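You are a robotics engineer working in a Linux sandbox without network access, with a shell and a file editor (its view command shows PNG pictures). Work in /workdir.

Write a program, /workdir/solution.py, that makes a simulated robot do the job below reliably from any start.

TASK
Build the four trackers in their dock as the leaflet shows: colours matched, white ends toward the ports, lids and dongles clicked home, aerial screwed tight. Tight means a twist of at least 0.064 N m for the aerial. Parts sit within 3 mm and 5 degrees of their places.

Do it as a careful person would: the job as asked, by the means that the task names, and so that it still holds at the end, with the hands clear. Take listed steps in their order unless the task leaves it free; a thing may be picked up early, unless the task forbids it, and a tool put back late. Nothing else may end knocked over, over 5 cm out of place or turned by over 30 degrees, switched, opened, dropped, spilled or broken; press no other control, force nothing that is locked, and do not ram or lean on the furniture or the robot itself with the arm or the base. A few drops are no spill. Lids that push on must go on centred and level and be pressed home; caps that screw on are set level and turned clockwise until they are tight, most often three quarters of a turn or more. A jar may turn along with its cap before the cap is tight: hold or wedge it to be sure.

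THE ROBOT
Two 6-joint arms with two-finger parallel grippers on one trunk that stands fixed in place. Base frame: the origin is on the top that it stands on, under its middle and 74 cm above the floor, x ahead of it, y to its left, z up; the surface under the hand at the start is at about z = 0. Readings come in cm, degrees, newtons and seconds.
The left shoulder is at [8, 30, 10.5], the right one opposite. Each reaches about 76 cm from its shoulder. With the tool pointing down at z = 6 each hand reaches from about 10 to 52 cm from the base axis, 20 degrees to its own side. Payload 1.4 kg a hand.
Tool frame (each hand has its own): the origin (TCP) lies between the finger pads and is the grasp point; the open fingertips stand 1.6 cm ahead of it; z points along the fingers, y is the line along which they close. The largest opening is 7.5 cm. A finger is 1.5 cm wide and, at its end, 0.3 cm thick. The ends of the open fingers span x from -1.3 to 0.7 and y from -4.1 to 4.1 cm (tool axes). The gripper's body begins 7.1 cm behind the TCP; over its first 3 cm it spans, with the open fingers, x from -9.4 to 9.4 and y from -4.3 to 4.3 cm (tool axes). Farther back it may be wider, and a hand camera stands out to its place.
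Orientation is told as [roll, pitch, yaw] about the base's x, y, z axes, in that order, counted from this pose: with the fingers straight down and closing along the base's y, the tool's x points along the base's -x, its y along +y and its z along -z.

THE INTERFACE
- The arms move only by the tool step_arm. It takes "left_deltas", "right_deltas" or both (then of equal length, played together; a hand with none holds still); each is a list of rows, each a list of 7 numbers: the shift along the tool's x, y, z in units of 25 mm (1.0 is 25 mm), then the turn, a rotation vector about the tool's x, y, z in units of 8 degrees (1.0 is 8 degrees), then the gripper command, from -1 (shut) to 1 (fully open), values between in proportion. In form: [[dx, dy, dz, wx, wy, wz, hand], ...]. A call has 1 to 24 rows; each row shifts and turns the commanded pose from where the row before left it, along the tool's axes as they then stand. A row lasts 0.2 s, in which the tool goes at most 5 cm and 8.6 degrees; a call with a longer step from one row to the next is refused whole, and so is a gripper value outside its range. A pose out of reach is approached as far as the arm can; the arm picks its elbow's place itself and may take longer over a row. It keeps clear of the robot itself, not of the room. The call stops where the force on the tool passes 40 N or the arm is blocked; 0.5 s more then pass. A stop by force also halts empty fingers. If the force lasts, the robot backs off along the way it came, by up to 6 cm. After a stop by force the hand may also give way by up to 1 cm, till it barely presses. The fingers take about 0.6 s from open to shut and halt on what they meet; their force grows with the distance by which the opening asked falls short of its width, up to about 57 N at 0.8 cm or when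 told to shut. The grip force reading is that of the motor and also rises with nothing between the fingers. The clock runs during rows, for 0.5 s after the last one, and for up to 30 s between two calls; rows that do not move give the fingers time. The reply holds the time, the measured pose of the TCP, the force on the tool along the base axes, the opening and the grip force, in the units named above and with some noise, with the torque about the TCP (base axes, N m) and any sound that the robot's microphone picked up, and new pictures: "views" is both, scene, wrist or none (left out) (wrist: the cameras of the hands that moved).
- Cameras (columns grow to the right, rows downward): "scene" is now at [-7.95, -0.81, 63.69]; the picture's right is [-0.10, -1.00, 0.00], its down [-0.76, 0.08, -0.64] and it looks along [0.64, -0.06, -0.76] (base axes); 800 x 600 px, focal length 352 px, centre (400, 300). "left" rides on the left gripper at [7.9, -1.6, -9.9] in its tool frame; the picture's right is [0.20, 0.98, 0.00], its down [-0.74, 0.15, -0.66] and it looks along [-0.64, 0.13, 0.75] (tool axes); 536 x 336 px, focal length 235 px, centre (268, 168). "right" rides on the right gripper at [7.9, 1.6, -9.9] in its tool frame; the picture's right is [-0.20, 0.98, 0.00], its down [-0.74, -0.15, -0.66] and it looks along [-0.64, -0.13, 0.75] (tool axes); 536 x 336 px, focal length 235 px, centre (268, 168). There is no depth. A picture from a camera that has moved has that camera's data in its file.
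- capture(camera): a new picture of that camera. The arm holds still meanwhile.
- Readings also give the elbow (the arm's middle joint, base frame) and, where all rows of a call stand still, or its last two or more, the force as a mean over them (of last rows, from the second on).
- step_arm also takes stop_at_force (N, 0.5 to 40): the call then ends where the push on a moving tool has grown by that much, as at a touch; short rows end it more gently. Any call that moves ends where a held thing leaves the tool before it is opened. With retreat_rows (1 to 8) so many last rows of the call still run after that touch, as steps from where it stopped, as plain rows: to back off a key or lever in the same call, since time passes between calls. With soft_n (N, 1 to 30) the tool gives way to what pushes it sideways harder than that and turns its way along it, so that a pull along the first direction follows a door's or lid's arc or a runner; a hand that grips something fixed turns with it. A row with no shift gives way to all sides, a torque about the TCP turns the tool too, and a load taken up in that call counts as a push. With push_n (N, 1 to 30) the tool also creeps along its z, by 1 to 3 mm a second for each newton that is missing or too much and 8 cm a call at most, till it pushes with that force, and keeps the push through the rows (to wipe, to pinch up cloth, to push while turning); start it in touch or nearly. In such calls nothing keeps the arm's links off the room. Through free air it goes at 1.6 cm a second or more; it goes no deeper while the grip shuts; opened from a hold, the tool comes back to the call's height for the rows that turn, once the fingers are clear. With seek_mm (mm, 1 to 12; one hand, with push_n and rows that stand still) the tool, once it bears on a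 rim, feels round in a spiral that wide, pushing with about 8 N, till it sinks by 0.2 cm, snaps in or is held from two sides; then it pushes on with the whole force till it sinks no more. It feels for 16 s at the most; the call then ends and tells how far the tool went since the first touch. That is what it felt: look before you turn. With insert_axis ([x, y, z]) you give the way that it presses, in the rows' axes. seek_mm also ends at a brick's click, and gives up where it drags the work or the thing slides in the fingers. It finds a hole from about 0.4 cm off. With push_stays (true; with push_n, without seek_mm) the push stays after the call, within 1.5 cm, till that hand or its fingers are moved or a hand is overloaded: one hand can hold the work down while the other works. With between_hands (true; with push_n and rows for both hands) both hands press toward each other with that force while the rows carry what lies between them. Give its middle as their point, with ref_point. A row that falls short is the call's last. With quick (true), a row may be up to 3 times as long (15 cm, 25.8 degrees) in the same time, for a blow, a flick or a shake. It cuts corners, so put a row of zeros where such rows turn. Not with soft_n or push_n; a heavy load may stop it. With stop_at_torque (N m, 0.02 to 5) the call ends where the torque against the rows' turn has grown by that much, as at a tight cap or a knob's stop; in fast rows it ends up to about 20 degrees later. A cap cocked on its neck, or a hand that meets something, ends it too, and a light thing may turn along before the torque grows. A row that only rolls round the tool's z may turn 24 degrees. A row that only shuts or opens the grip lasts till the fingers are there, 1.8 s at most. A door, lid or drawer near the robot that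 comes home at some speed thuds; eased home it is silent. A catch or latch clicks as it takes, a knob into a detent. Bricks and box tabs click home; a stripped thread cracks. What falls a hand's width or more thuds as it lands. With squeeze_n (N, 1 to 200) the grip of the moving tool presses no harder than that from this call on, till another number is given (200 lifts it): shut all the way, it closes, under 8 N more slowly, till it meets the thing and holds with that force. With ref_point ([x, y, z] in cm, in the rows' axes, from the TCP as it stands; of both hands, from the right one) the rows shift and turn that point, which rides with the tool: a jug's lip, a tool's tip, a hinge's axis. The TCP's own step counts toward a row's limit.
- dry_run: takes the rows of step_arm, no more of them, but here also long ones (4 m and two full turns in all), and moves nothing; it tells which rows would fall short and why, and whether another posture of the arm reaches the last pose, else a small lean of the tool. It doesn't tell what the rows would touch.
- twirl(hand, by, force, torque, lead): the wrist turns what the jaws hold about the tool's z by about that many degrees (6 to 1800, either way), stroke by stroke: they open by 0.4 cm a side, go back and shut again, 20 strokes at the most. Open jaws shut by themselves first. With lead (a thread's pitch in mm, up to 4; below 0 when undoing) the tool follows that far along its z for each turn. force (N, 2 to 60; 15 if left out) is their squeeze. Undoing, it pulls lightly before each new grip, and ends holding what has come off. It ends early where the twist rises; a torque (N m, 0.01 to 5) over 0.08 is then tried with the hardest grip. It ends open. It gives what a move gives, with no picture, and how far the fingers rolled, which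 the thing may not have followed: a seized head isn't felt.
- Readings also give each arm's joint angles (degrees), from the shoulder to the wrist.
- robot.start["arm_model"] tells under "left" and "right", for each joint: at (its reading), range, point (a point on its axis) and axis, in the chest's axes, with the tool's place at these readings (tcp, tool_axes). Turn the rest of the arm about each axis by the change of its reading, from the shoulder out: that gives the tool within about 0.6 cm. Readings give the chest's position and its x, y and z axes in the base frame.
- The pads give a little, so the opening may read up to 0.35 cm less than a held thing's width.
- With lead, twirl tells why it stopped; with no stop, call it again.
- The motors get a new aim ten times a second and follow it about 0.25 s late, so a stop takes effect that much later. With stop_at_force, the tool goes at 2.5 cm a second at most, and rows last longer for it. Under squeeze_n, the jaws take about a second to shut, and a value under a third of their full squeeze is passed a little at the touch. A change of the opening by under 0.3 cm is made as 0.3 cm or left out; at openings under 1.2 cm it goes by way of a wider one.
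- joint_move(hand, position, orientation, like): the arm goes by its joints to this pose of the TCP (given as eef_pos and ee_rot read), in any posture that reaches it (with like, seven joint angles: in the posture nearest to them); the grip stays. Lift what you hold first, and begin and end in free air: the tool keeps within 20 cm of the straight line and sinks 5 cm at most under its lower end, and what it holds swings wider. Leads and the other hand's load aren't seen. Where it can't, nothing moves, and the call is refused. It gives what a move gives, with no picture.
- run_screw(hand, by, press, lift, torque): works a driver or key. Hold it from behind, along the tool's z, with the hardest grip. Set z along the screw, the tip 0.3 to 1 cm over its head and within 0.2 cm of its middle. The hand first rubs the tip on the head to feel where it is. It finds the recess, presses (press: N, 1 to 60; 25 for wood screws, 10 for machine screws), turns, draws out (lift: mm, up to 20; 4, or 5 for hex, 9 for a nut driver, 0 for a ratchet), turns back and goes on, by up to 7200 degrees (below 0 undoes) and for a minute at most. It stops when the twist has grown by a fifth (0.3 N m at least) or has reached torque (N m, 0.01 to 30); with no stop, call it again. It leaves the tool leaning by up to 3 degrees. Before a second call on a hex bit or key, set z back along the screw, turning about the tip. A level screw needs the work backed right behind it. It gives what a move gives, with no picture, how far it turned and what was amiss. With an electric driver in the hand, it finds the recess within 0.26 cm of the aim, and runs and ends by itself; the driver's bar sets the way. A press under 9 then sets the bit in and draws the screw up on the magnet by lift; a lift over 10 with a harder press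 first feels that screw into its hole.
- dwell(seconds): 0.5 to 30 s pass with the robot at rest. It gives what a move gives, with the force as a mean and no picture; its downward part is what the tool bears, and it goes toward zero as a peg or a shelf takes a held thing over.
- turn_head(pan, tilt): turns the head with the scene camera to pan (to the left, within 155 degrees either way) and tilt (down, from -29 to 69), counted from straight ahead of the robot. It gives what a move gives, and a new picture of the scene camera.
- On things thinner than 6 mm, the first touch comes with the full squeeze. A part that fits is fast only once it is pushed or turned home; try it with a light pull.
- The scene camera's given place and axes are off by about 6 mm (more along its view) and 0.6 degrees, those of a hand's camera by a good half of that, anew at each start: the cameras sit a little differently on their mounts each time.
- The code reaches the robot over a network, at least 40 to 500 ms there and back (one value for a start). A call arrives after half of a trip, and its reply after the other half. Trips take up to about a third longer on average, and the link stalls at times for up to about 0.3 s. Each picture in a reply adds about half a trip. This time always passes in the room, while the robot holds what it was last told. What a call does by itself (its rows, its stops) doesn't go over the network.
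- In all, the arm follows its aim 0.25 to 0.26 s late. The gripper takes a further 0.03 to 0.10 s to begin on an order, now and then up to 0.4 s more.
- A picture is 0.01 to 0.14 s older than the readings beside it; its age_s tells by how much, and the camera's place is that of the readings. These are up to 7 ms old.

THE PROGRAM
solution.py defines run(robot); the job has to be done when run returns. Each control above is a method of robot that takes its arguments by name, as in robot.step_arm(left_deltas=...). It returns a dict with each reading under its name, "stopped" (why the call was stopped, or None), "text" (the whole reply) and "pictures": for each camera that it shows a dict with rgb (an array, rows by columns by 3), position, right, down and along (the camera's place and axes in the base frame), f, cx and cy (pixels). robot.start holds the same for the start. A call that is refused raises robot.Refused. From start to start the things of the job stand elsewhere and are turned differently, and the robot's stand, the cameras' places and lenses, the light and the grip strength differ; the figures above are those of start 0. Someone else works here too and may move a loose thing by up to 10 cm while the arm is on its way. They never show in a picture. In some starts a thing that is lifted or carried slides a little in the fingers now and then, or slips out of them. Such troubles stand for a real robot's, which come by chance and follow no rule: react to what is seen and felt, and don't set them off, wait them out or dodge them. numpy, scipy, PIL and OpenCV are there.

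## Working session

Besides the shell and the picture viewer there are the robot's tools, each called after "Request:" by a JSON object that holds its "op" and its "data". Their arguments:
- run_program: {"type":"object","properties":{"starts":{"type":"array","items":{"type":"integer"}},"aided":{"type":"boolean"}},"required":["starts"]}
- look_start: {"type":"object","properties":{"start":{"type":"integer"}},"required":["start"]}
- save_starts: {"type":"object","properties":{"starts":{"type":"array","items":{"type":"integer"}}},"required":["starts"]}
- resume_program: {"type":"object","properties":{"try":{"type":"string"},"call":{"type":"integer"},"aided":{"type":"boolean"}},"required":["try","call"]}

Start 0 reads:
time: 0.0
left_eef_pos: [39.71, 29.56, 11.57]
left_ee_rot: [-0.4, 0.9, 0.1]
left_force: [0.2, -0.5, 0.1]
left_moment: [0.01, -0.03, 0.02]
left_width: 7.49
left_grip_force: 0.0
left_joint angles: [0.5, 25.3, 0.0, 75.9, 79.7, 89.5, 0.5]
left_elbow: [19.3, 29.91, 34.4]
right_eef_pos: [39.69, -29.64, 12.14]
right_ee_rot: [0.3, 1.7, -0.3]
right_force: [0.5, 0.1, 0.0]
right_moment: [0.02, 0.02, -0.02]
right_width: 7.49
right_grip_force: 0.1
right_joint angles: [0.4, 26.2, 0.0, 73.4, 82.1, 89.7, 0.6]
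right_elbow: [19.59, -29.89, 34.19]
chest position: [-0.0, -0.0, 10.51]
chest axes: [[1.0, 0.0, 0.0], [0.0, 1.0, 0.0], [0.0, 0.0, 1.0]]
head pan, tilt: [-5.7, 49.8]
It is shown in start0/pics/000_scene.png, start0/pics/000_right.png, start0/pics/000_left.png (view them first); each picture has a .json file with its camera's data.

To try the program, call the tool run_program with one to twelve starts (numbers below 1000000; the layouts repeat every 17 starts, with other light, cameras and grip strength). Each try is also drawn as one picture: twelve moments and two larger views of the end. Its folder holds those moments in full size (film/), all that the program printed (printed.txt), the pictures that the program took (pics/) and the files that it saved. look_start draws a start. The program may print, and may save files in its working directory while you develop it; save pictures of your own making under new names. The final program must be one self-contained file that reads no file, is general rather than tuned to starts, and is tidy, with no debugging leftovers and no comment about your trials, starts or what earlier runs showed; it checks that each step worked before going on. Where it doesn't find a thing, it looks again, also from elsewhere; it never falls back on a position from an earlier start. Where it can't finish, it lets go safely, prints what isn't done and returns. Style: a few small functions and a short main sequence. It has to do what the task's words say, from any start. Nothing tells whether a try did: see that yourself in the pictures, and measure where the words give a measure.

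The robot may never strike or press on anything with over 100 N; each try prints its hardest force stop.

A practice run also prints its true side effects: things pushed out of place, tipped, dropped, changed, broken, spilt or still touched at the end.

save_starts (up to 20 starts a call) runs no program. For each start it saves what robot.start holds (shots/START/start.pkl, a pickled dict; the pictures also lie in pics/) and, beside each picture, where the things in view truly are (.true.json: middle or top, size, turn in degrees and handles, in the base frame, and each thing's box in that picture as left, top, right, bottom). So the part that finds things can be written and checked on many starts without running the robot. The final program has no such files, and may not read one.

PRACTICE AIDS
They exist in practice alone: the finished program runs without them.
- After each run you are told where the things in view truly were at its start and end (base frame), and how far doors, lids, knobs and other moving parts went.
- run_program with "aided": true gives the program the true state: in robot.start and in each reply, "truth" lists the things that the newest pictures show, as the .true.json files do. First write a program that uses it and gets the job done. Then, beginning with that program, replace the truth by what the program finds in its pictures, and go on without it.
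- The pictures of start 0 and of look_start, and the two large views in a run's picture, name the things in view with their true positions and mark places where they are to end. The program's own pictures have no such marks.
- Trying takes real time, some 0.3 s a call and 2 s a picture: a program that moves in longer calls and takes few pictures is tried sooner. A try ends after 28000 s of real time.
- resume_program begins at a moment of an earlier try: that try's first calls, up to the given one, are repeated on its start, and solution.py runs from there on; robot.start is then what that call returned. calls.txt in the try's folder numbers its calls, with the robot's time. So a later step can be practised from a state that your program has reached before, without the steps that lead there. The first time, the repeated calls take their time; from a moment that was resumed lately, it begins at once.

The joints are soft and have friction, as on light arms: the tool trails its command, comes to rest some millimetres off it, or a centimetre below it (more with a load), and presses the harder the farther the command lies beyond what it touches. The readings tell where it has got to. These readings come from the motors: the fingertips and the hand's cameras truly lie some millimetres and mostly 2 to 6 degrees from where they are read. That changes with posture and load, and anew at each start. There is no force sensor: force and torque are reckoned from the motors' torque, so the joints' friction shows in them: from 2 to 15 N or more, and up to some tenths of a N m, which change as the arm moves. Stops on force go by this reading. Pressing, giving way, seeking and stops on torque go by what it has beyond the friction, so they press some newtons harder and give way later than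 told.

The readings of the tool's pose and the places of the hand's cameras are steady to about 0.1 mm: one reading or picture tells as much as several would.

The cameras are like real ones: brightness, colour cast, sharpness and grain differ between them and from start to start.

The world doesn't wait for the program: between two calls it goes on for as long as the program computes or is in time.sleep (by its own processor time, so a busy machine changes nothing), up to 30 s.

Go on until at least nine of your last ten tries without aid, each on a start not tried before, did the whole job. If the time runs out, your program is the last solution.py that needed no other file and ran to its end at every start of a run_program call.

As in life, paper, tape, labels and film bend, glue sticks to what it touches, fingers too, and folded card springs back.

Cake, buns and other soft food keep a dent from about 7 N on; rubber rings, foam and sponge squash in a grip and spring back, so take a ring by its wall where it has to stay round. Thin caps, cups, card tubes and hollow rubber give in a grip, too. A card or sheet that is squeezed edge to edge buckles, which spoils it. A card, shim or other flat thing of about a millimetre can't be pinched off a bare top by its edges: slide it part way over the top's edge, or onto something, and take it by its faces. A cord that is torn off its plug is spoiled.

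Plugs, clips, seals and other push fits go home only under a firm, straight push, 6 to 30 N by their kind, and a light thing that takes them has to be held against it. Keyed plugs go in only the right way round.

```bash
cd /workdir; ls -laR . | head -50; cat start0/pics/*.json; nproc; free -g; python3 -c "import numpy, scipy, cv2; print(numpy.__version__, scipy.__version__, cv2.__version__)"
```

```text
.:
total 16
drwxr-xr-x  4 agent agent 4096 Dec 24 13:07 .
drwxr-xr-x 22 root  root  4096 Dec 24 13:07 ..
drwxr-xr-x  2 agent agent 4096 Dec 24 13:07 pics
drwxr-xr-x  3 agent agent 4096 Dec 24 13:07 start0

./pics:
total 8
drwxr-xr-x 2 agent agent 4096 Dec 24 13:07 .
drwxr-xr-x 4 agent agent 4096 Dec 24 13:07 ..

./start0:
total 12
drwxr-xr-x 3 agent agent 4096 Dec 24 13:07 .
drwxr-xr-x 4 agent agent 4096 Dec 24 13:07 ..
drwxr-xr-x 2 agent agent 4096 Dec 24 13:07 pics

./start0/pics:
total 1064
drwxr-xr-x 2 agent agent   4096 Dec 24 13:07 .
drwxr-xr-x 3 agent agent   4096 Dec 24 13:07 ..
-rw-r--r-- 1 agent agent    195 Jan  1  1970 000_left.json
-rw-r--r-- 1 agent agent 204496 Jan  1  1970 000_left.png
-rw-r--r-- 1 agent agent    197 Jan  1  1970 000_right.json
-rw-r--r-- 1 agent agent 240190 Jan  1  1970 000_right.png
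-rw-r--r-- 1 agent agent    195 Jan  1  1970 000_scene.json
-rw-r--r-- 1 agent agent 620044 Jan  1  1970 000_scene.png
{"position": [31.99, 28.08, 21.59], "right": [-0.2039, 0.979, -0.0048], "down": [0.7472, 0.1587, 0.6454], "along": [0.6326, 0.1281, -0.7639], "f": 235.1, "cx": 268.0, "cy": 168.0, "age_s": 0.042}{"position": [32.11, -28.03, 22.35], "right": [0.2077, 0.9782, -0.0005], "down": [0.756, -0.1602, 0.6346], "along": [0.6207, -0.1322, -0.7728], "f": 235.1, "cx": 268.0, "cy": 168.0, "age_s": 0.049}{"position": [-7.95, -0.81, 63.69], "right": [-0.0992, -0.9951, 0.0], "down": [-0.7605, 0.0758, -0.6449], "along": [0.6417, -0.064, -0.7643], "f": 352.0, "cx": 400.0, "cy": 300.0, "age_s": 0.034}2
               total        used        free      shared  buff/cache   available
Mem:               3           0           3           0           0           3
Swap:              0           0           0
2.3.5 1.16.1 4.12.0
```

View /workdir/start0/pics/000_scene.png

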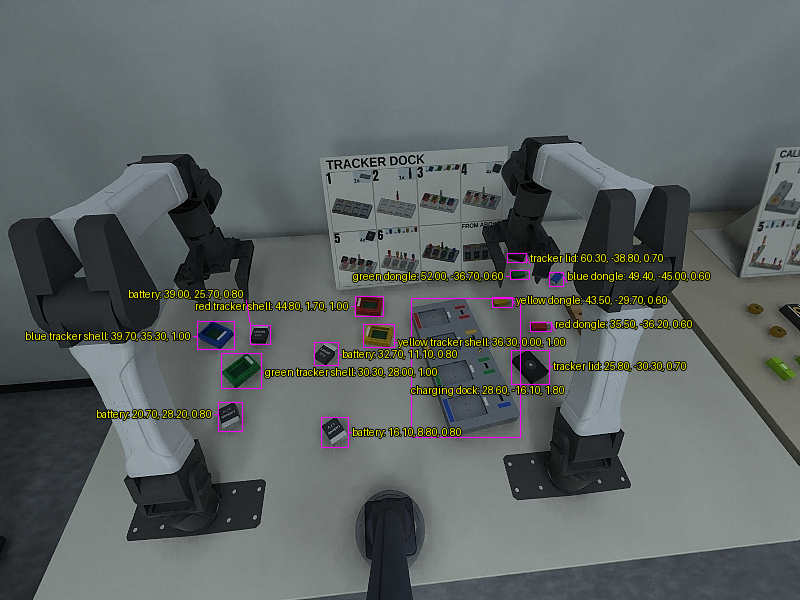

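View /workdir/start0/pics/000_right.png

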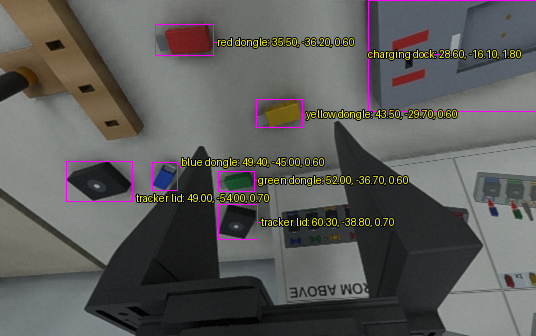

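View /workdir/start0/pics/000_left.png

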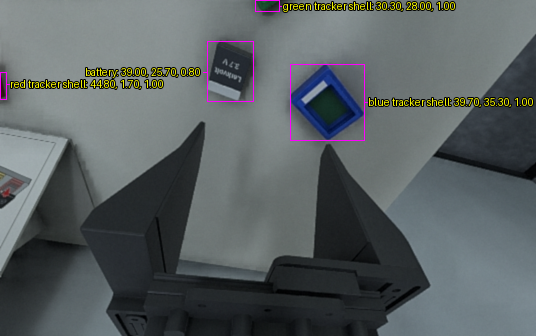

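Request:
{"op": "save_starts", "data": {"starts": [0,1,2,3,4,5,6,7,8,9,10,11,12,13,14,15,16]}}

```text
shots/0: start.pkl, pics/000_scene.true.json, pics/000_right.true.json, pics/000_left.true.json
shots/1: start.pkl, pics/000_scene.true.json, pics/000_right.true.json, pics/000_left.true.json
shots/2: start.pkl, pics/000_scene.true.json, pics/000_right.true.json, pics/000_left.true.json
shots/3: start.pkl, pics/000_scene.true.json, pics/000_right.true.json, pics/000_left.true.json
shots/4: start.pkl, pics/000_scene.true.json, pics/000_right.true.json, pics/000_left.true.json
shots/5: start.pkl, pics/000_scene.true.json, pics/000_right.true.json, pics/000_left.true.json
shots/6: start.pkl, pics/000_scene.true.json, pics/000_right.true.json, pics/000_left.true.json
shots/7: start.pkl, pics/000_scene.true.json, pics/000_right.true.json, pics/000_left.true.json
shots/8: start.pkl, pics/000_scene.true.json, pics/000_right.true.json, pics/000_left.true.json
shots/9: start.pkl, pics/000_scene.true.json, pics/000_right.true.json, pics/000_left.true.json
shots/10: start.pkl, pics/000_scene.true.json, pics/000_right.true.json, pics/000_left.true.json
shots/11: start.pkl, pics/000_scene.true.json, pics/000_right.true.json, pics/000_left.true.json
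shots/12: start.pkl, pics/000_scene.true.json, pics/000_right.true.json, pics/000_left.true.json
shots/13: start.pkl, pics/000_scene.true.json, pics/000_right.true.json, pics/000_left.true.json
shots/14: start.pkl, pics/000_scene.true.json, pics/000_right.true.json, pics/000_left.true.json
shots/15: start.pkl, pics/000_scene.true.json, pics/000_right.true.json, pics/000_left.true.json
shots/16: start.pkl, pics/000_scene.true.json, pics/000_right.true.json, pics/000_left.true.json
```

Request:
{"op": "look_start", "data": {"start": 1}}

```text
time: 0.0
left_eef_pos: [39.68, 29.6, 11.55]
left_ee_rot: [-0.3, 0.8, 0.2]
left_force: [-0.2, 0.3, 0.8]
left_moment: [0.0, 0.03, 0.02]
left_width: 7.5
left_grip_force: 0.1
left_joint angles: [0.5, 25.2, 0.0, 76.0, 79.6, 89.7, 0.6]
left_elbow: [19.18, 29.9, 34.42]
right_eef_pos: [39.75, -29.64, 12.07]
right_ee_rot: [0.3, 1.6, -0.1]
right_force: [-1.2, 0.7, -0.1]
right_moment: [-0.01, -0.04, 0.03]
right_width: 7.5
right_grip_force: 0.1
right_joint angles: [0.4, 26.2, 0.0, 73.5, 81.9, 89.7, 0.5]
right_elbow: [19.72, -29.88, 34.2]
chest position: [-0.01, -0.0, 10.48]
chest axes: [[1.0, 0.0, 0.0], [0.0, 1.0, 0.0], [0.0, 0.0, 1.0]]
head pan, tilt: [-2.5, 59.6]
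pictures: runs/002_start1/pics/000_scene.png, runs/002_start1/pics/000_right.png, runs/002_start1/pics/000_left.png
```

```bash
cd /workdir; cat shots/0/pics/000_scene.true.json | python3 -m json.tool --compact; echo; cat shots/0/pics/000_right.true.json; python3 -c "
import pickle
d=pickle.load(open('shots/0/start.pkl','rb'))
for k,v in d.items():
    if k=='pictures':
        for c,p in v.items(): print(c,{a:(b if a!='rgb' else b.shape) for a,b in p.items()})
    else: print(k,repr(v))
"
```

```text
{"time_s":0.0,"things":[{"name":"charging dock","centre":[28.6,-16.1,1.8],"size":[29.0,13.0,3.5],"yaw":-172.0,"tilt":0,"foot_top_z":[0.0,3.5],"box":[411,298,520,437]},{"name":"red tracker shell","centre":[44.8,1.7,1.0],"size":[4.4,6.0,1.9],"yaw":-11.0,"tilt":0,"foot_top_z":[0.0,1.9],"box":[355,296,383,316]},{"name":"battery","centre":[20.7,28.2,0.8],"size":[3.0,4.0,1.6],"yaw":116.0,"tilt":0,"foot_top_z":[0.0,1.6],"box":[218,402,242,431]},{"name":"yellow tracker shell","centre":[36.3,0.0,1.0],"size":[4.4,6.0,1.9],"yaw":-15.0,"tilt":0,"foot_top_z":[0.0,1.9],"box":[363,324,394,347]},{"name":"battery","centre":[32.7,11.1,0.8],"size":[3.0,4.0,1.6],"yaw":-128.0,"tilt":0,"foot_top_z":[0.0,1.6],"box":[314,342,338,365]},{"name":"green tracker shell","centre":[30.3,28.0,1.0],"size":[4.4,6.0,1.9],"yaw":-135.0,"tilt":0,"foot_top_z":[0.0,1.9],"box":[221,353,261,388]},{"name":"battery","centre":[39.0,25.7,0.8],"size":[3.0,4.0,1.6],"yaw":-97.0,"tilt":0,"foot_top_z":[0.0,1.6],"box":[250,325,270,344]},{"name":"blue tracker shell","centre":[39.7,35.3,1.0],"size":[4.4,6.0,1.9],"yaw":149.0,"tilt":0,"foot_top_z":[0.0,1.9],"box":[197,321,234,349]},{"name":"battery","centre":[16.1,8.8,0.8],"size":[3.0,4.0,1.6],"yaw":122.0,"tilt":0,"foot_top_z":[0.0,1.6],"box":[321,417,348,447]},{"name":"tracker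 lid","centre":[25.8,-30.3,0.7],"size":[4.4,6.0,1.4],"yaw":-66.0,"tilt":0,"foot_top_z":[0.0,1.4],"box":[511,350,549,384]},{"name":"red dongle","centre":[35.5,-36.2,0.6],"size":[1.8,1.2,4.4],"yaw":174.0,"tilt":90,"foot_top_z":[0.0,1.2],"box":[530,322,551,331]},{"name":"yellow dongle","centre":[43.5,-29.7,0.6],"size":[1.8,1.2,4.4],"yaw":-172.0,"tilt":90,"foot_top_z":[0.0,1.2],"box":[492,297,512,307]},{"name":"tracker lid","centre":[60.3,-38.8,0.7],"size":[4.4,6.0,1.4],"yaw":59.0,"tilt":0,"foot_top_z":[0.0,1.4],"box":[507,253,526,262]},{"name":"green dongle","centre":[52.0,-36.7,0.6],"size":[1.8,1.2,4.4],"yaw":-174.0,"tilt":90,"foot_top_z":[0.0,1.2],"box":[510,270,529,279]},{"name":"tracker lid","centre":[49.0,-54.0,0.7],"size":[4.4,6.0,1.4],"yaw":9.0,"tilt":0,"foot_top_z":[0.0,1.4]},{"name":"blue dongle","centre":[49.4,-45.0,0.6],"size":[1.8,1.2,4.4],"yaw":43.0,"tilt":90,"foot_top_z":[0.0,1.2],"box":[549,272,563,286]}]}

{"time_s": 0.0, "things": [{"name": "charging dock", "centre": [28.6, -16.1, 1.8], "size": [29.0, 13.0, 3.5], "yaw": -172.0, "tilt": 0, "foot_top_z": [0.0, 3.5], "box": [368, 0, 536, 111]}, {"name": "red tracker shell", "centre": [44.8, 1.7, 1.0], "size": [4.4, 6.0, 1.9], "yaw": -11.0, "tilt": 0, "foot_top_z": [0.0, 1.9]}, {"name": "battery", "centre": [20.7, 28.2, 0.8], "size": [3.0, 4.0, 1.6], "yaw": 116.0, "tilt": 0, "foot_top_z": [0.0, 1.6]}, {"name": "yellow tracker shell", "centre": [36.3, 0.0, 1.0], "size": [4.4, 6.0, 1.9], "yaw": -15.0, "tilt": 0, "foot_top_z": [0.0, 1.9]}, {"name": "battery", "centre": [32.7, 11.1, 0.8], "size": [3.0, 4.0, 1.6], "yaw": -128.0, "tilt": 0, "foot_top_z": [0.0, 1.6]}, {"name": "green tracker shell", "centre": [30.3, 28.0, 1.0], "size": [4.4, 6.0, 1.9], "yaw": -135.0, "tilt": 0, "foot_top_z": [0.0, 1.9]}, {"name": "battery",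 "centre": [39.0, 25.7, 0.8], "size": [3.0, 4.0, 1.6], "yaw": -97.0, "tilt": 0, "foot_top_z": [0.0, 1.6]}, {"name": "blue tracker shell", "centre": [39.7, 35.3, 1.0], "size": [4.4, 6.0, 1.9], "yaw": 149.0, "tilt": 0, "foot_top_z": [0.0, 1.9]}, {"name": "battery", "centre": [16.1, 8.8, 0.8], "size": [3.0, 4.0, 1.6], "yaw": 122.0, "tilt": 0, "foot_top_z": [0.0, 1.6]}, {"name": "tracker lid", "centre": [25.8, -30.3, 0.7], "size": [4.4, 6.0, 1.4], "yaw": -66.0, "tilt": 0, "foot_top_z": [0.0, 1.4]}, {"name": "red dongle", "centre": [35.5, -36.2, 0.6], "size": [1.8, 1.2, 4.4], "yaw": 174.0, "tilt": 90, "foot_top_z": [0.0, 1.2], "box": [155, 24, 213, 55]}, {"name": "yellow dongle", "centre": [43.5, -29.7, 0.6], "size": [1.8, 1.2, 4.4], "yaw": -172.0, "tilt": 90, "foot_top_z": [0.0, 1.2], "box": [256, 99, 302, 127]}, {"name": "tracker lid", "centre": [60.3, -38.8, 0.7], "size": [4.4, 6.0, 1.4], "yaw": 59.0, "tilt": 0, "foot_top_z": [0.0, 1.4], "box": [218, 204, 257, 239]}, {"name": "green dongle", "centre": [52.0, -36.7, 0.6], "size": [1.8, 1.2, 4.4], "yaw": -174.0, "tilt": 90, "foot_top_z": [0.0, 1.2], "box": [218, 171, 254, 191]}, {"name": "tracker lid", "centre": [49.0, -54.0, 0.7], "size": [4.4, 6.0, 1.4], "yaw": 9.0, "tilt": 0, "foot_top_z": [0.0, 1.4], "box": [66, 161, 132, 201]}, {"name": "blue dongle", "centre": [49.4, -45.0, 0.6], "size": [1.8, 1.2, 4.4], "yaw": 43.0, "tilt": 90, "foot_top_z": [0.0, 1.2], "box": [152, 162, 177, 190]}]}stopped None
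text 'time: 0.0\nleft_eef_pos: [39.71, 29.56, 11.57]\nleft_ee_rot: [-0.4, 0.9, 0.1]\nleft_force: [0.2, -0.5, 0.1]\nleft_moment: [0.01, -0.03, 0.02]\nleft_width: 7.49\nleft_grip_force: 0.0\nleft_joint angles: [0.5, 25.3, 0.0, 75.9, 79.7, 89.5, 0.5]\nleft_elbow: [19.3, 29.91, 34.4]\nright_eef_pos: [39.69, -29.64, 12.14]\nright_ee_rot: [0.3, 1.7, -0.3]\nright_force: [0.5, 0.1, 0.0]\nright_moment: [0.02, 0.02, -0.02]\nright_width: 7.49\nright_grip_force: 0.1\nright_joint angles: [0.4, 26.2, 0.0, 73.4, 82.1, 89.7, 0.6]\nright_elbow: [19.59, -29.89, 34.19]\nchest position: [-0.0, -0.0, 10.51]\nchest axes: [[1.0, 0.0, 0.0], [0.0, 1.0, 0.0], [0.0, 0.0, 1.0]]\nhead pan, tilt: [-5.7, 49.8]'
time 0.0
left_eef_pos [39.71, 29.56, 11.57]
left_ee_rot [-0.4, 0.9, 0.1]
left_force [0.2, -0.5, 0.1]
left_moment [0.01, -0.03, 0.02]
left_width 7.49
left_grip_force 0.0
left_joint angles [0.5, 25.3, 0.0, 75.9, 79.7, 89.5, 0.5]
left_elbow [19.3, 29.91, 34.4]
right_eef_pos [39.69, -29.64, 12.14]
right_ee_rot [0.3, 1.7, -0.3]
right_force [0.5, 0.1, 0.0]
right_moment [0.02, 0.02, -0.02]
right_width 7.49
right_grip_force 0.1
right_joint angles [0.4, 26.2, 0.0, 73.4, 82.1, 89.7, 0.6]
right_elbow [19.59, -29.89, 34.19]
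chest position [-0.0, -0.0, 10.51]
chest axes [[1.0, 0.0, 0.0], [0.0, 1.0, 0.0], [0.0, 0.0, 1.0]]
head pan, tilt [-5.7, 49.8]
scene {'position': array([-7.95, -0.81, 63.69]), 'right': array([-0.0992, -0.9951,  0.    ]), 'down': array([-0.7605,  0.0758, -0.6449]), 'along': array([ 0.6417, -0.064 , -0.7643]), 'f': 352.0, 'cx': 400.0, 'cy': 300.0, 'age_s': 0.034, 'rgb': (600, 800, 3)}
right {'position': array([ 32.11, -28.03,  22.35]), 'right': array([ 2.077e-01,  9.782e-01, -5.000e-04]), 'down': array([ 0.756 , -0.1602,  0.6346]), 'along': array([ 0.6207, -0.1322, -0.7728]), 'f': 235.1, 'cx': 268.0, 'cy': 168.0, 'age_s': 0.049, 'rgb': (336, 536, 3)}
left {'position': array([31.99, 28.08, 21.59]), 'right': array([-0.2039,  0.979 , -0.0048]), 'down': array([0.7472, 0.1587, 0.6454]), 'along': array([ 0.6326,  0.1281, -0.7639]), 'f': 235.1, 'cx': 268.0, 'cy': 168.0, 'age_s': 0.042, 'rgb': (336, 536, 3)}
arm_model {'left': {'at': [0.45, 25.29, 0.0, 75.87, 79.69, 89.55, 0.51], 'range': [[-148.0, 173.0], [-88.0, 118.0], [0.0, 0.0], [2.0, 175.0], [-88.0, 88.0], [2.0, 178.0], [-118.0, 118.0]], 'point': [[6.0, 30.0, -4.09], [8.0, 29.98, 0.0], [8.0, 29.98, 0.0], [19.28, 29.89, 23.87], [44.48, 29.69, 25.02], [48.31, 29.66, 17.56], [44.31, 29.67, 14.09]], 'axis': [[0.0, 0.0, -1.0], [0.0079, 1.0, 0.0], [0.0, 0.0, 0.0], [0.0079, 1.0, 0.0], [0.0079, 1.0, 0.0], [0.9999, -0.0079, -0.0149], [0.0149, 0.0078, 0.9999]], 'slides': [False, False, False, False, False, False, False], 'tcp': [39.72, 29.56, 1.06], 'tool_axes': [[-0.9999, -0.0009, 0.015], [-0.001, 1.0, -0.0077], [-0.0149, -0.0078, -0.9999]]}, 'right': {'at': [0.38, 26.18, 0.0, 73.42, 82.1, 89.68, 0.64], 'range': [[-148.0, 173.0], [-88.0, 118.0], [0.0, 0.0], [2.0, 175.0], [-88.0, 88.0], [2.0, 178.0], [-118.0, 118.0]], 'point': [[6.0, -30.0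, -4.09], [8.0, -29.98, 0.0], [8.0, -29.98, 0.0], [19.65, -29.91, 23.7], [44.8, -29.74, 25.53], [48.53, -29.72, 18.01], [44.48, -29.73, 14.6]], 'axis': [[0.0, 0.0, 1.0], [-0.0066, 1.0, 0.0], [0.0, 0.0, 0.0], [-0.0066, 1.0, 0.0], [-0.0066, 1.0, 0.0], [-0.9995, -0.0066, 0.0296], [-0.0296, 0.0053, -0.9995]], 'slides': [False, False, False, False, False, False, False], 'tcp': [39.69, -29.64, 1.64], 'tool_axes': [[-0.9996, 0.0046, 0.0296], [0.0048, 1.0, 0.0052], [-0.0296, 0.0053, -0.9995]]}}
```

View /workdir/runs/002_start1/pics/000_scene.png

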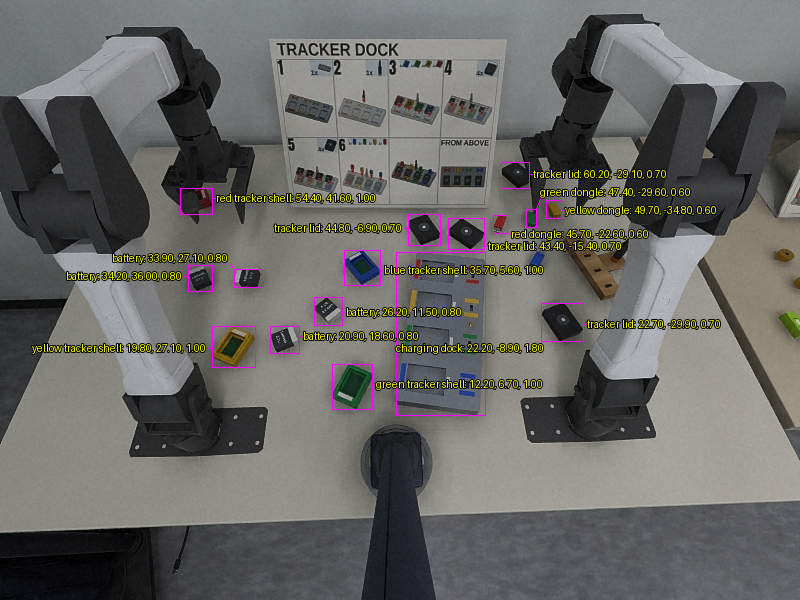

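```bash
cd /workdir; python3 -c "
import json,pickle
for s in range(17):
    th={}
    for c in ['scene','left','right']:
        for t in json.load(open(f'shots/{s}/pics/000_{c}.true.json'))['things']:
            th[(t['name'],tuple(t['centre']))]=t
    d=pickle.load(open(f'shots/{s}/start.pkl','rb'))
    print('--',s,d['head pan, tilt'],d['pictures']['scene']['f'],d['pictures']['left']['f'],d['pictures']['right']['f'], d['pictures']['scene']['position'], d['chest position'])
    for k in sorted(th):
        t=th[k]; print('   ',t['name'],t['centre'],t['yaw'],t['tilt'], t['size'] if s<2 or 'aer' in t['name'] or 'rack' in t['name'] else '', {a:b for a,b in t.items() if a not in('name','centre','yaw','tilt','size','box','foot_top_z')} or '')
" | head -330
```

```text
-- 0 [-5.7, 49.8] 352.0 235.1 235.1 [-7.95 -0.81 63.69] [-0.0, -0.0, 10.51]
    battery [16.1, 8.8, 0.8] 122.0 0 [3.0, 4.0, 1.6] 
    battery [20.7, 28.2, 0.8] 116.0 0 [3.0, 4.0, 1.6] 
    battery [32.7, 11.1, 0.8] -128.0 0 [3.0, 4.0, 1.6] 
    battery [39.0, 25.7, 0.8] -97.0 0 [3.0, 4.0, 1.6] 
    blue dongle [49.4, -45.0, 0.6] 43.0 90 [1.8, 1.2, 4.4] 
    blue tracker shell [39.7, 35.3, 1.0] 149.0 0 [4.4, 6.0, 1.9] 
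    charging dock [28.6, -16.1, 1.8] -172.0 0 [29.0, 13.0, 3.5] 
    green dongle [52.0, -36.7, 0.6] -174.0 90 [1.8, 1.2, 4.4] 
    green tracker shell [30.3, 28.0, 1.0] -135.0 0 [4.4, 6.0, 1.9] 
    red dongle [35.5, -36.2, 0.6] 174.0 90 [1.8, 1.2, 4.4] 
    red tracker shell [44.8, 1.7, 1.0] -11.0 0 [4.4, 6.0, 1.9] 
    tracker lid [25.8, -30.3, 0.7] -66.0 0 [4.4, 6.0, 1.4] 
    tracker lid [49.0, -54.0, 0.7] 9.0 0 [4.4, 6.0, 1.4] 
    tracker lid [60.3, -38.8, 0.7] 59.0 0 [4.4, 6.0, 1.4] 
    yellow dongle [43.5, -29.7, 0.6] -172.0 90 [1.8, 1.2, 4.4] 
    yellow tracker shell [36.3, 0.0, 1.0] -15.0 0 [4.4, 6.0, 1.9] 
-- 1 [-2.5, 59.6] 393.2 235.1 235.1 [-8.99 -0.3  62.41] [-0.01, -0.0, 10.48]
    battery [20.9, 18.6, 0.8] -157.0 0 [3.0, 4.0, 1.6] 
    battery [26.2, 11.5, 0.8] 133.0 0 [3.0, 4.0, 1.6] 
    battery [33.9, 27.1, 0.8] -3.0 0 [3.0, 4.0, 1.6] 
    battery [34.2, 36.0, 0.8] -62.0 0 [3.0, 4.0, 1.6] 
    blue tracker shell [35.7, 5.6, 1.0] -55.0 0 [4.4, 6.0, 1.9] 
    charging dock [22.2, -8.9, 1.8] 170.0 0 [29.0, 13.0, 3.5] 
    green dongle [47.4, -29.6, 0.6] -100.0 90 [1.8, 1.2, 4.4] 
    green tracker shell [12.2, 6.7, 1.0] 64.0 0 [4.4, 6.0, 1.9] 
    red dongle [45.7, -22.6, 0.6] 63.0 90 [1.8, 1.2, 4.4] 
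    red tracker shell [54.4, 41.6, 1.0] -157.0 0 [4.4, 6.0, 1.9] 
    tracker lid [22.7, -29.9, 0.7] 110.0 0 [4.4, 6.0, 1.4] 
    tracker lid [43.4, -15.4, 0.7] -45.0 0 [4.4, 6.0, 1.4] 
    tracker lid [44.8, -6.9, 0.7] 114.0 0 [4.4, 6.0, 1.4] 
    tracker lid [60.2, -29.1, 0.7] 122.0 0 [4.4, 6.0, 1.4] 
    yellow dongle [49.7, -34.8, 0.6] -80.0 90 [1.8, 1.2, 4.4] 
    yellow tracker shell [19.8, 27.1, 1.0] -114.0 0 [4.4, 6.0, 1.9] 
-- 2 [19.9, 60.7] 373.9 235.1 235.1 [-9.54  2.34 62.27] [0.0, -0.01, 10.5]
    battery [22.8, 57.6, 0.8] 124.0 0  
    battery [26.4, 44.8, 0.8] -172.0 0  
    battery [31.5, 53.3, 0.8] 86.0 0  
    battery [56.0, 43.9, 0.8] -121.0 0  
    blue tracker shell [19.4, 44.7, 1.0] 156.0 0 [4.4, 6.0, 1.9] 
    charging dock [37.2, 30.4, 1.8] -93.0 0  
    green dongle [13.3, -3.3, 0.6] 101.0 90  
    green tracker shell [38.2, 52.1, 1.0] 4.0 0 [4.4, 6.0, 1.9] 
    red dongle [36.1, -6.8, 0.6] -50.0 90  
    red tracker shell [19.9, 33.7, 1.0] 80.0 0 [4.4, 6.0, 1.9] 
    tracker lid [31.8, 0.6, 0.7] -76.0 0 [4.4, 6.0, 1.4] 
    tracker lid [31.8, 9.3, 0.7] -152.0 0 [4.4, 6.0, 1.4] 
    tracker lid [40.0, 2.8, 0.7] 91.0 0 [4.4, 6.0, 1.4] 
    tracker lid [48.8, -21.8, 0.7] 78.0 0 [4.4, 6.0, 1.4] 
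    yellow dongle [6.2, 7.0, 0.6] 37.0 90  
    yellow tracker shell [21.8, 68.1, 1.0] 107.0 0 [4.4, 6.0, 1.9] 
-- 3 [0.3, 68.1] 387.1 235.1 235.1 [-1.010e+01  3.000e-02  6.144e+01] [0.0, 0.02, 10.5]
    aerial [66.7, -36.6, 4.9] 70.0 0 [1.6, 1.6, 8.5] 
    battery [-1.2, 8.6, 0.8] -134.0 0  
    battery [14.2, 4.3, 0.8] 57.0 0  
    battery [20.1, 7.8, 0.8] 153.0 0  
    battery [25.6, 12.3, 0.8] 162.0 0  
    blue dongle [47.1, -33.9, 0.6] -74.0 90  
    blue tracker shell [-6.5, -16.7, 1.0] 81.0 0 [4.4, 6.0, 1.9] 
    charging dock [23.0, -9.8, 1.8] 50.0 0  
    green dongle [38.7, -35.7, 0.6] 115.0 90  
    green tracker shell [8.2, 14.8, 1.0] 12.0 0 [4.4, 6.0, 1.9] 
    red tracker shell [19.8, 22.8, 1.0] -179.0 0 [4.4, 6.0, 1.9] 
    tracker lid [27.7, -30.3, 0.7] -43.0 0 [4.4, 6.0, 1.4] 
    tracker lid [39.0, -12.9, 0.7] -65.0 0 [4.4, 6.0, 1.4] 
    tracker lid [47.9, -16.1, 0.7] -117.0 0 [4.4, 6.0, 1.4] 
    tracker lid [57.1, -24.8, 0.7] 118.0 0 [4.4, 6.0, 1.4] 
    yellow dongle [66.6, -32.4, 0.7] 144.0 93  
-- 4 [-13.7, 56.2] 364.3 235.1 235.1 [-8.8  -1.75 62.83] [0.01, -0.01, 10.48]
    battery [12.0, 17.0, 0.8] -39.0 0  
    battery [30.0, 13.8, 0.8] -119.0 0  
    battery [44.7, -2.4, 0.8] -36.0 0  
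    battery [48.7, 25.9, 0.8] 35.0 0  
    blue tracker shell [46.1, 6.9, 1.0] -33.0 0 [4.4, 6.0, 1.9] 
    charging dock [31.4, -15.8, 1.8] -86.0 0  
    green dongle [16.4, -30.4, 0.6] -165.0 90  
    green tracker shell [12.8, -13.1, 1.0] 34.0 0 [4.4, 6.0, 1.9] 
    red dongle [22.9, -52.0, 0.6] 24.0 90  
    red tracker shell [45.7, -11.1, 1.0] 82.0 0 [4.4, 6.0, 1.9] 
    tracker lid [15.9, -22.8, 0.7] 65.0 0 [4.4, 6.0, 1.4] 
    tracker lid [27.2, -41.1, 0.7] 38.0 0 [4.4, 6.0, 1.4] 
    tracker lid [44.7, -32.7, 0.7] 80.0 0 [4.4, 6.0, 1.4] 
    tracker lid [45.2, -43.6, 0.7] -177.0 0 [4.4, 6.0, 1.4] 
    yellow dongle [28.6, -53.7, 0.6] 95.0 90  
    yellow tracker shell [14.9, -3.0, 1.0] 108.0 0 [4.4, 6.0, 1.9] 
-- 5 [-18.0, 61.4] 378.5 235.1 235.1 [-9.54 -2.1  62.18] [0.01, 0.01, 10.51]
    battery [13.9, -0.9, 0.8] -32.0 0  
    battery [31.3, 4.4, 0.8] 60.0 0  
    battery [35.5, 17.9, 0.8] 158.0 0  
    battery [50.5, 21.9, 0.8] 28.0 0  
    blue tracker shell [9.5, 14.7, 1.0] -146.0 0 [4.4, 6.0, 1.9] 
    charging dock [37.5, -19.6, 1.8] -77.0 0  
    green dongle [48.7, -51.0, 0.6] -106.0 90  
    green tracker shell [39.4, 29.0, 1.0] -16.0 0 [4.4, 6.0, 1.9] 
    red dongle [49.5, -64.8, 0.6] 75.0 90  
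    red tracker shell [39.7, 4.2, 1.0] 9.0 0 [4.4, 6.0, 1.9] 
    tracker lid [8.9, -48.0, 0.7] -119.0 0 [4.4, 6.0, 1.4] 
    tracker lid [19.1, -43.4, 0.7] 84.0 0 [4.4, 6.0, 1.4] 
    tracker lid [20.0, -22.7, 0.7] -119.0 0 [4.4, 6.0, 1.4] 
    tracker lid [28.2, -44.3, 0.7] -89.0 0 [4.4, 6.0, 1.4] 
    yellow dongle [38.9, -46.0, 0.6] -104.0 90  
    yellow tracker shell [12.2, -12.8, 1.0] -174.0 0 [4.4, 6.0, 1.9] 
-- 6 [-10.5, 60.8] 362.7 235.1 235.1 [-9.26 -1.25 62.25] [0.02, -0.01, 10.5]
    battery [16.8, 1.8, 0.8] -45.0 0  
    battery [21.4, -11.5, 0.8] 46.0 0  
    battery [31.9, 7.8, 0.8] -115.0 0  
    battery [36.3, 15.8, 0.8] -67.0 0  
    blue tracker shell [41.2, 1.6, 1.0] -102.0 0 [4.4, 6.0, 1.9] 
    charging dock [32.5, -21.6, 1.8] -92.0 0  
    green dongle [50.8, -48.8, 0.6] 97.0 90  
    green tracker shell [48.2, 13.5, 1.0] -180.0 0 [4.4, 6.0, 1.9] 
    red dongle [31.4, -40.4, 0.6] 136.0 90  
    red tracker shell [19.3, -26.5, 1.0] 9.0 0 [4.4, 6.0, 1.9] 
    tracker lid [17.8, -42.9, 0.7] 82.0 0 [4.4, 6.0, 1.4] 
    tracker lid [33.9, -49.5, 0.7] 10.0 0 [4.4, 6.0, 1.4] 
    tracker lid [43.1, -41.6, 0.7] -39.0 0 [4.4, 6.0, 1.4] 
    tracker lid [46.3, -13.9, 0.7] -38.0 0 [4.4, 6.0, 1.4] 
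    yellow dongle [47.2, -24.5, 0.6] 76.0 90  
    yellow tracker shell [30.8, 32.0, 1.0] -11.0 0 [4.4, 6.0, 1.9] 
-- 7 [-8.8, 63.8] 314.3 235.1 235.1 [-9.6  -0.99 61.9 ] [0.0, -0.01, 10.51]
    battery [-1.5, -9.1, 0.8] -32.0 0  
    battery [6.3, 11.8, 0.8] -157.0 0  
    battery [12.4, 4.6, 0.8] -175.0 0  
    battery [45.2, -5.5, 0.8] -73.0 0  
    blue tracker shell [13.5, -19.3, 1.0] -139.0 0 [4.4, 6.0, 1.9] 
    charging dock [31.2, -10.2, 1.8] 137.0 0  
    green dongle [28.9, -37.8, 0.6] -162.0 90  
    green tracker shell [19.9, 18.1, 1.0] -126.0 0 [4.4, 6.0, 1.9] 
    red dongle [47.2, -20.7, 0.6] -134.0 90  
    red tracker shell [-4.4, 11.1, 1.0] -16.0 0 [4.4, 6.0, 1.9] 
    tracker lid [31.5, 7.3, 0.7] -132.0 0 [4.4, 6.0, 1.4] 
    tracker lid [38.2, -46.1, 0.7] -114.0 0 [4.4, 6.0, 1.4] 
    tracker lid [48.6, -34.4, 0.7] -48.0 0 [4.4, 6.0, 1.4] 
    tracker lid [54.8, -17.8, 0.7] 43.0 0 [4.4, 6.0, 1.4] 
    yellow dongle [65.1, -25.3, 0.6] 102.0 90  
    yellow tracker shell [32.6, -30.1, 1.0] 62.0 0 [4.4, 6.0, 1.9] 
-- 8 [-30.2, 58.7] 305.7 235.1 235.1 [-9.86 -3.58 62.51] [-0.01, -0.01, 10.5]
    battery [15.4, -24.3, 0.8] 138.0 0  
    battery [16.3, -4.8, 0.8] 56.0 0  
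    battery [40.1, 17.0, 0.8] -153.0 0  
    battery [43.6, -4.1, 0.8] 164.0 0  
    blue tracker shell [32.7, 18.5, 1.0] -113.0 0 [4.4, 6.0, 1.9] 
    charging dock [31.3, -23.3, 1.8] -91.0 0  
    green dongle [32.0, -57.7, 0.9] -43.0 90  
    green tracker shell [45.0, -26.9, 1.0] -72.0 0 [4.4, 6.0, 1.9] 
    red dongle [54.9, -53.9, 0.6] 12.0 90  
    red tracker shell [32.7, 1.2, 1.0] 90.0 0 [4.4, 6.0, 1.9] 
    tracker lid [17.7, -32.7, 0.7] 106.0 0 [4.4, 6.0, 1.4] 
    tracker lid [20.9, -60.4, 0.7] 79.0 0 [4.4, 6.0, 1.4] 
    tracker lid [26.2, -46.5, 0.7] 93.0 0 [4.4, 6.0, 1.4] 
    tracker lid [42.8, -35.8, 0.7] -177.0 0 [4.4, 6.0, 1.4] 
    yellow dongle [13.8, -43.9, 0.6] -46.0 90  
    yellow tracker shell [59.0, 14.0, 1.0] 158.0 0 [4.4, 6.0, 1.9] 
-- 9 [-10.2, 56.6] 366.1 235.1 235.1 [-8.75 -1.3  62.77] [-0.01, 0.01, 10.48]
    battery [21.3, 35.5, 0.8] -94.0 0  
    battery [26.4, 26.3, 0.8] -138.0 0  
    battery [38.3, 30.0, 0.8] -130.0 0  
    battery [42.6, 19.1, 0.8] 120.0 0  
    blue tracker shell [53.9, 26.3, 1.0] 164.0 0 [4.4, 6.0, 1.9] 
    charging dock [25.3, -9.5, 1.8] -4.0 0  
    green dongle [26.4, -21.6, 0.6] -161.0 90  
    green tracker shell [57.9, 16.3, 1.0] -117.0 0 [4.4, 6.0, 1.9] 
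    red dongle [46.5, -28.9, 0.6] 98.0 90  
    red tracker shell [43.9, 6.9, 1.0] 67.0 0 [4.4, 6.0, 1.9] 
    tracker lid [29.9, -29.1, 0.7] -84.0 0 [4.4, 6.0, 1.4] 
    tracker lid [38.5, -29.4, 0.7] -22.0 0 [4.4, 6.0, 1.4] 
    tracker lid [45.8, -52.0, 0.7] -125.0 0 [4.4, 6.0, 1.4] 
    tracker lid [46.0, -7.6, 0.7] -110.0 0 [4.4, 6.0, 1.4] 
    yellow dongle [44.1, -40.5, 0.6] 30.0 90  
    yellow tracker shell [17.4, 10.5, 1.0] -75.0 0 [4.4, 6.0, 1.9] 
-- 10 [-21.1, 54.4] 340.2 235.1 235.1 [-8.89 -2.74 63.07] [0.01, -0.02, 10.49]
    battery [21.0, 5.8, 0.8] -66.0 0  
    battery [23.9, 14.9, 0.8] -148.0 0  
    battery [33.6, 0.0, 0.8] 85.0 0  
    battery [50.4, 17.6, 0.8] -162.0 0  
    blue tracker shell [37.3, 8.8, 1.0] -107.0 0 [4.4, 6.0, 1.9] 
    charging dock [35.5, -23.3, 1.8] -91.0 0  
    green dongle [28.1, -50.9, 0.6] -30.0 90  
    green tracker shell [40.4, 26.4, 1.0] -110.0 0 [4.4, 6.0, 1.9] 
    red dongle [39.4, -72.0, 0.6] -166.0 90  
    red tracker shell [12.9, -14.5, 1.0] 151.0 0 [4.4, 6.0, 1.9] 
    tracker lid [20.7, -61.7, 0.7] -113.0 0 [4.4, 6.0, 1.4] 
    tracker lid [20.8, -36.0, 0.7] 0.0 0 [4.4, 6.0, 1.4] 
    tracker lid [43.8, -47.8, 0.7] 129.0 0 [4.4, 6.0, 1.4] 
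    tracker lid [47.1, -19.0, 0.7] 84.0 0 [4.4, 6.0, 1.4] 
    yellow dongle [52.7, -56.9, 0.6] -28.0 90  
    yellow tracker shell [23.0, -9.1, 1.0] 167.0 0 [4.4, 6.0, 1.9] 
-- 11 [16.4, 59.9] 310.9 235.1 235.1 [-9.31  1.97 62.36] [0.0, 0.01, 10.5]
    aerial [35.5, -21.5, 4.9] 0.0 0 [1.6, 1.6, 8.5] 
    battery [17.6, 69.0, 0.8] 61.0 0  
    battery [32.1, 64.3, 0.8] 50.0 0  
    battery [36.5, 40.6, 0.8] -55.0 0  
    blue dongle [11.2, 2.6, 0.6] -171.0 90  
    charging dock [27.5, 25.0, 1.8] -5.0 0  
    green dongle [18.1, -4.3, 0.6] -26.0 90  
    green tracker shell [49.5, 54.4, 1.0] -63.0 0 [4.4, 6.0, 1.9] 
    red dongle [13.4, -13.7, 0.6] 138.0 90  
    red tracker shell [27.4, 4.9, 1.0] 19.0 0 [4.4, 6.0, 1.9] 
    tracker lid [40.2, -9.2, 0.7] -72.0 0 [4.4, 6.0, 1.4] 
    tracker lid [44.4, 7.0, 0.7] 140.0 0 [4.4, 6.0, 1.4] 
    tracker lid [51.0, -30.4, 0.7] -4.0 0 [4.4, 6.0, 1.4] 
    tracker lid [61.2, -16.3, 0.7] -102.0 0 [4.4, 6.0, 1.4] 
    yellow dongle [16.2, 6.6, 0.6] -14.0 90  
    yellow tracker shell [17.9, 54.0, 1.0] -128.0 0 [4.4, 6.0, 1.9] 
-- 12 [-19.0, 54.4] 335.8 235.1 235.1 [-8.8  -2.48 63.06] [-0.01, -0.01, 10.51]
    battery [8.9, -8.3, 0.8] 38.0 0  
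    battery [35.6, 27.1, 0.8] -50.0 0  
    battery [36.6, -14.5, 0.8] -147.0 0  
    battery [41.2, 13.6, 0.8] 133.0 0  
    blue tracker shell [26.8, -2.9, 1.0] -118.0 0 [4.4, 6.0, 1.9] 
    charging dock [31.1, -27.0, 1.8] -174.0 0  
    green dongle [22.3, -44.3, 0.6] -2.0 90  
    green tracker shell [38.2, 3.6, 1.0] 39.0 0 [4.4, 6.0, 1.9] 
    red dongle [21.5, -61.1, 0.6] 39.0 90  
    red tracker shell [53.0, 12.7, 1.0] -105.0 0 [4.4, 6.0, 1.9] 
    tracker lid [14.7, -42.8, 0.7] -163.0 0 [4.4, 6.0, 1.4] 
    tracker lid [22.6, -51.4, 0.7] -101.0 0 [4.4, 6.0, 1.4] 
    tracker lid [44.5, -43.2, 0.7] -52.0 0 [4.4, 6.0, 1.4] 
    tracker lid [61.4, -56.3, 0.7] 87.0 0 [4.4, 6.0, 1.4] 
    yellow dongle [37.6, -39.0, 0.6] 157.0 90  
    yellow tracker shell [19.5, 24.1, 1.0] 75.0 0 [4.4, 6.0, 1.9] 
-- 13 [-16.2, 60.8] 407.0 235.1 235.1 [-9.41 -1.91 62.25] [-0.02, 0.01, 10.51]
    battery [25.6, 11.3, 0.8] 93.0 0  
    battery [29.0, 4.1, 0.8] 167.0 0  
    battery [43.6, -15.2, 0.8] -89.0 0  
    battery [46.8, 16.3, 0.8] 40.0 0  
    blue tracker shell [52.1, 8.6, 1.0] 91.0 0 [4.4, 6.0, 1.9] 
    charging dock [17.9, -14.5, 1.8] -180.0 0  
    green dongle [47.9, -48.4, 0.6] 117.0 90  
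    green tracker shell [14.2, 14.2, 1.0] 98.0 0 [4.4, 6.0, 1.9] 
    red dongle [44.2, -29.0, 0.6] -83.0 90  
    red tracker shell [25.7, -3.4, 1.0] -92.0 0 [4.4, 6.0, 1.9] 
    tracker lid [31.5, -31.3, 0.7] -177.0 0 [4.4, 6.0, 1.4] 
    tracker lid [32.0, -47.0, 0.7] -65.0 0 [4.4, 6.0, 1.4] 
    tracker lid [45.0, -21.7, 0.7] -81.0 0 [4.4, 6.0, 1.4] 
    tracker lid [47.5, -62.3, 0.7] 58.0 0 [4.4, 6.0, 1.4] 
    yellow dongle [24.6, -58.0, 0.6] -120.0 90  
    yellow tracker shell [47.4, 27.9, 1.0] 61.0 0 [4.4, 6.0, 1.9] 
-- 14 [-21.9, 59.5] 352.5 235.1 235.1 [-9.49 -2.62 62.41] [-0.0, 0.02, 10.5]
    battery [10.5, 3.6, 0.8] 100.0 0  
    battery [18.8, -8.8, 0.8] 143.0 0  
    battery [30.4, 8.7, 0.8] 149.0 0  
    battery [47.8, 10.0, 0.8] 67.0 0  
    blue dongle [28.6, -44.7, 0.6] 8.0 90  
    blue tracker shell [21.4, 0.0, 1.0] -88.0 0 [4.4, 6.0, 1.9] 
    charging dock [39.0, -14.9, 1.8] -101.0 0  
    green tracker shell [39.4, 10.0, 1.0] 121.0 0 [4.4, 6.0, 1.9] 
    red dongle [37.3, -41.1, 0.6] 173.0 90  
    red tracker shell [35.1, 25.1, 1.0] 82.0 0 [4.4, 6.0, 1.9] 
    tracker lid [21.7, -21.0, 0.7] 150.0 0 [4.4, 6.0, 1.4] 
    tracker lid [41.2, -70.0, 0.7] 21.0 0 [4.4, 6.0, 1.4] 
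    tracker lid [42.7, -40.3, 0.7] -172.0 0 [4.4, 6.0, 1.4] 
    tracker lid [50.8, -58.4, 0.7] 18.0 0 [4.4, 6.0, 1.4] 
    yellow dongle [42.2, -47.7, 0.6] -13.0 90  
    yellow tracker shell [9.2, 10.6, 1.0] 155.0 0 [4.4, 6.0, 1.9] 
-- 15 [-18.9, 59.1] 407.4 235.1 235.1 [-9.31 -2.28 62.46] [0.01, 0.0, 10.5]
    battery [28.1, 13.2, 0.8] 7.0 0  
    battery [40.1, 8.6, 0.8] -136.0 0  
    battery [44.4, 26.4, 0.8] 120.0 0  
    battery [44.6, -1.8, 0.8] -153.0 0  
    blue tracker shell [31.6, 24.4, 1.0] 96.0 0 [4.4, 6.0, 1.9] 
    charging dock [22.5, -23.9, 1.8] 107.0 0  
    green dongle [52.5, -52.9, 0.6] 12.0 90  
    green tracker shell [18.0, 9.5, 1.0] 53.0 0 [4.4, 6.0, 1.9] 
    red dongle [50.9, -66.5, 0.6] 175.0 90  
    red tracker shell [44.6, -11.3, 1.0] -87.0 0 [4.4, 6.0, 1.9] 
    tracker lid [37.5, -51.8, 0.7] -160.0 0 [4.4, 6.0, 1.4] 
    tracker lid [38.1, -43.2, 0.7] 99.0 0 [4.4, 6.0, 1.4] 
    tracker lid [38.3, -25.3, 0.7] -87.0 0 [4.4, 6.0, 1.4] 
    tracker lid [40.2, -67.2, 0.7] 171.0 0 [4.4, 6.0, 1.4] 
    yellow dongle [43.6, -35.6, 0.6] -129.0 90  
    yellow tracker shell [15.5, -0.8, 1.0] 111.0 0 [4.4, 6.0, 1.9] 
-- 16 [-20.2, 59.4] 351.3 235.1 235.1 [-9.4  -2.43 62.42] [0.02, 0.01, 10.51]
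    battery [19.6, 21.5, 0.8] 121.0 0  
    battery [36.4, 13.3, 0.8] -54.0 0  
    battery [39.0, 1.1, 0.8] 153.0 0  
    battery [47.3, -5.4, 0.8] -78.0 0  
    blue tracker shell [20.2, -16.8, 1.0] -51.0 0 [4.4, 6.0, 1.9] 
    charging dock [33.0, -20.0, 1.8] -90.0 0  
    green dongle [12.9, -52.5, 0.6] 80.0 90  
    green tracker shell [44.8, -17.1, 1.0] -122.0 0 [4.4, 6.0, 1.9] 
    red dongle [21.1, -30.4, 0.6] -63.0 90  
    red tracker shell [52.2, 11.3, 1.0] 7.0 0 [4.4, 6.0, 1.9] 
    tracker lid [21.3, -38.0, 0.7] 172.0 0 [4.4, 6.0, 1.4] 
    tracker lid [31.2, -45.9, 0.7] -158.0 0 [4.4, 6.0, 1.4] 
    tracker lid [45.9, -33.1, 0.7] -133.0 0 [4.4, 6.0, 1.4] 
    tracker lid [61.4, -49.9, 0.7] 7.0 0 [4.4, 6.0, 1.4] 
    yellow dongle [39.8, -46.8, 0.6] 10.0 90  
    yellow tracker shell [30.9, 5.3, 1.0] 152.0 0 [4.4, 6.0, 1.9] 
```

```bash
cd /workdir; mkdir -p v; python3 -c "
from PIL import Image
for g in range(3):
    M=Image.new('RGB',(2400,1200))
    for i in range(6):
        s=g*6+i
        if s<17: M.paste(Image.open(f'shots/{s}/pics/000_scene.png'),((i%3)*800,(i//3)*600))
    M.save(f'v/m{g}.png')
im=Image.open('shots/1/pics/000_scene.png').crop((260,30,520,220)).resize((1560,1140),Image.LANCZOS); im.save('v/leaf.png')
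"
```

```text
(no output)
```

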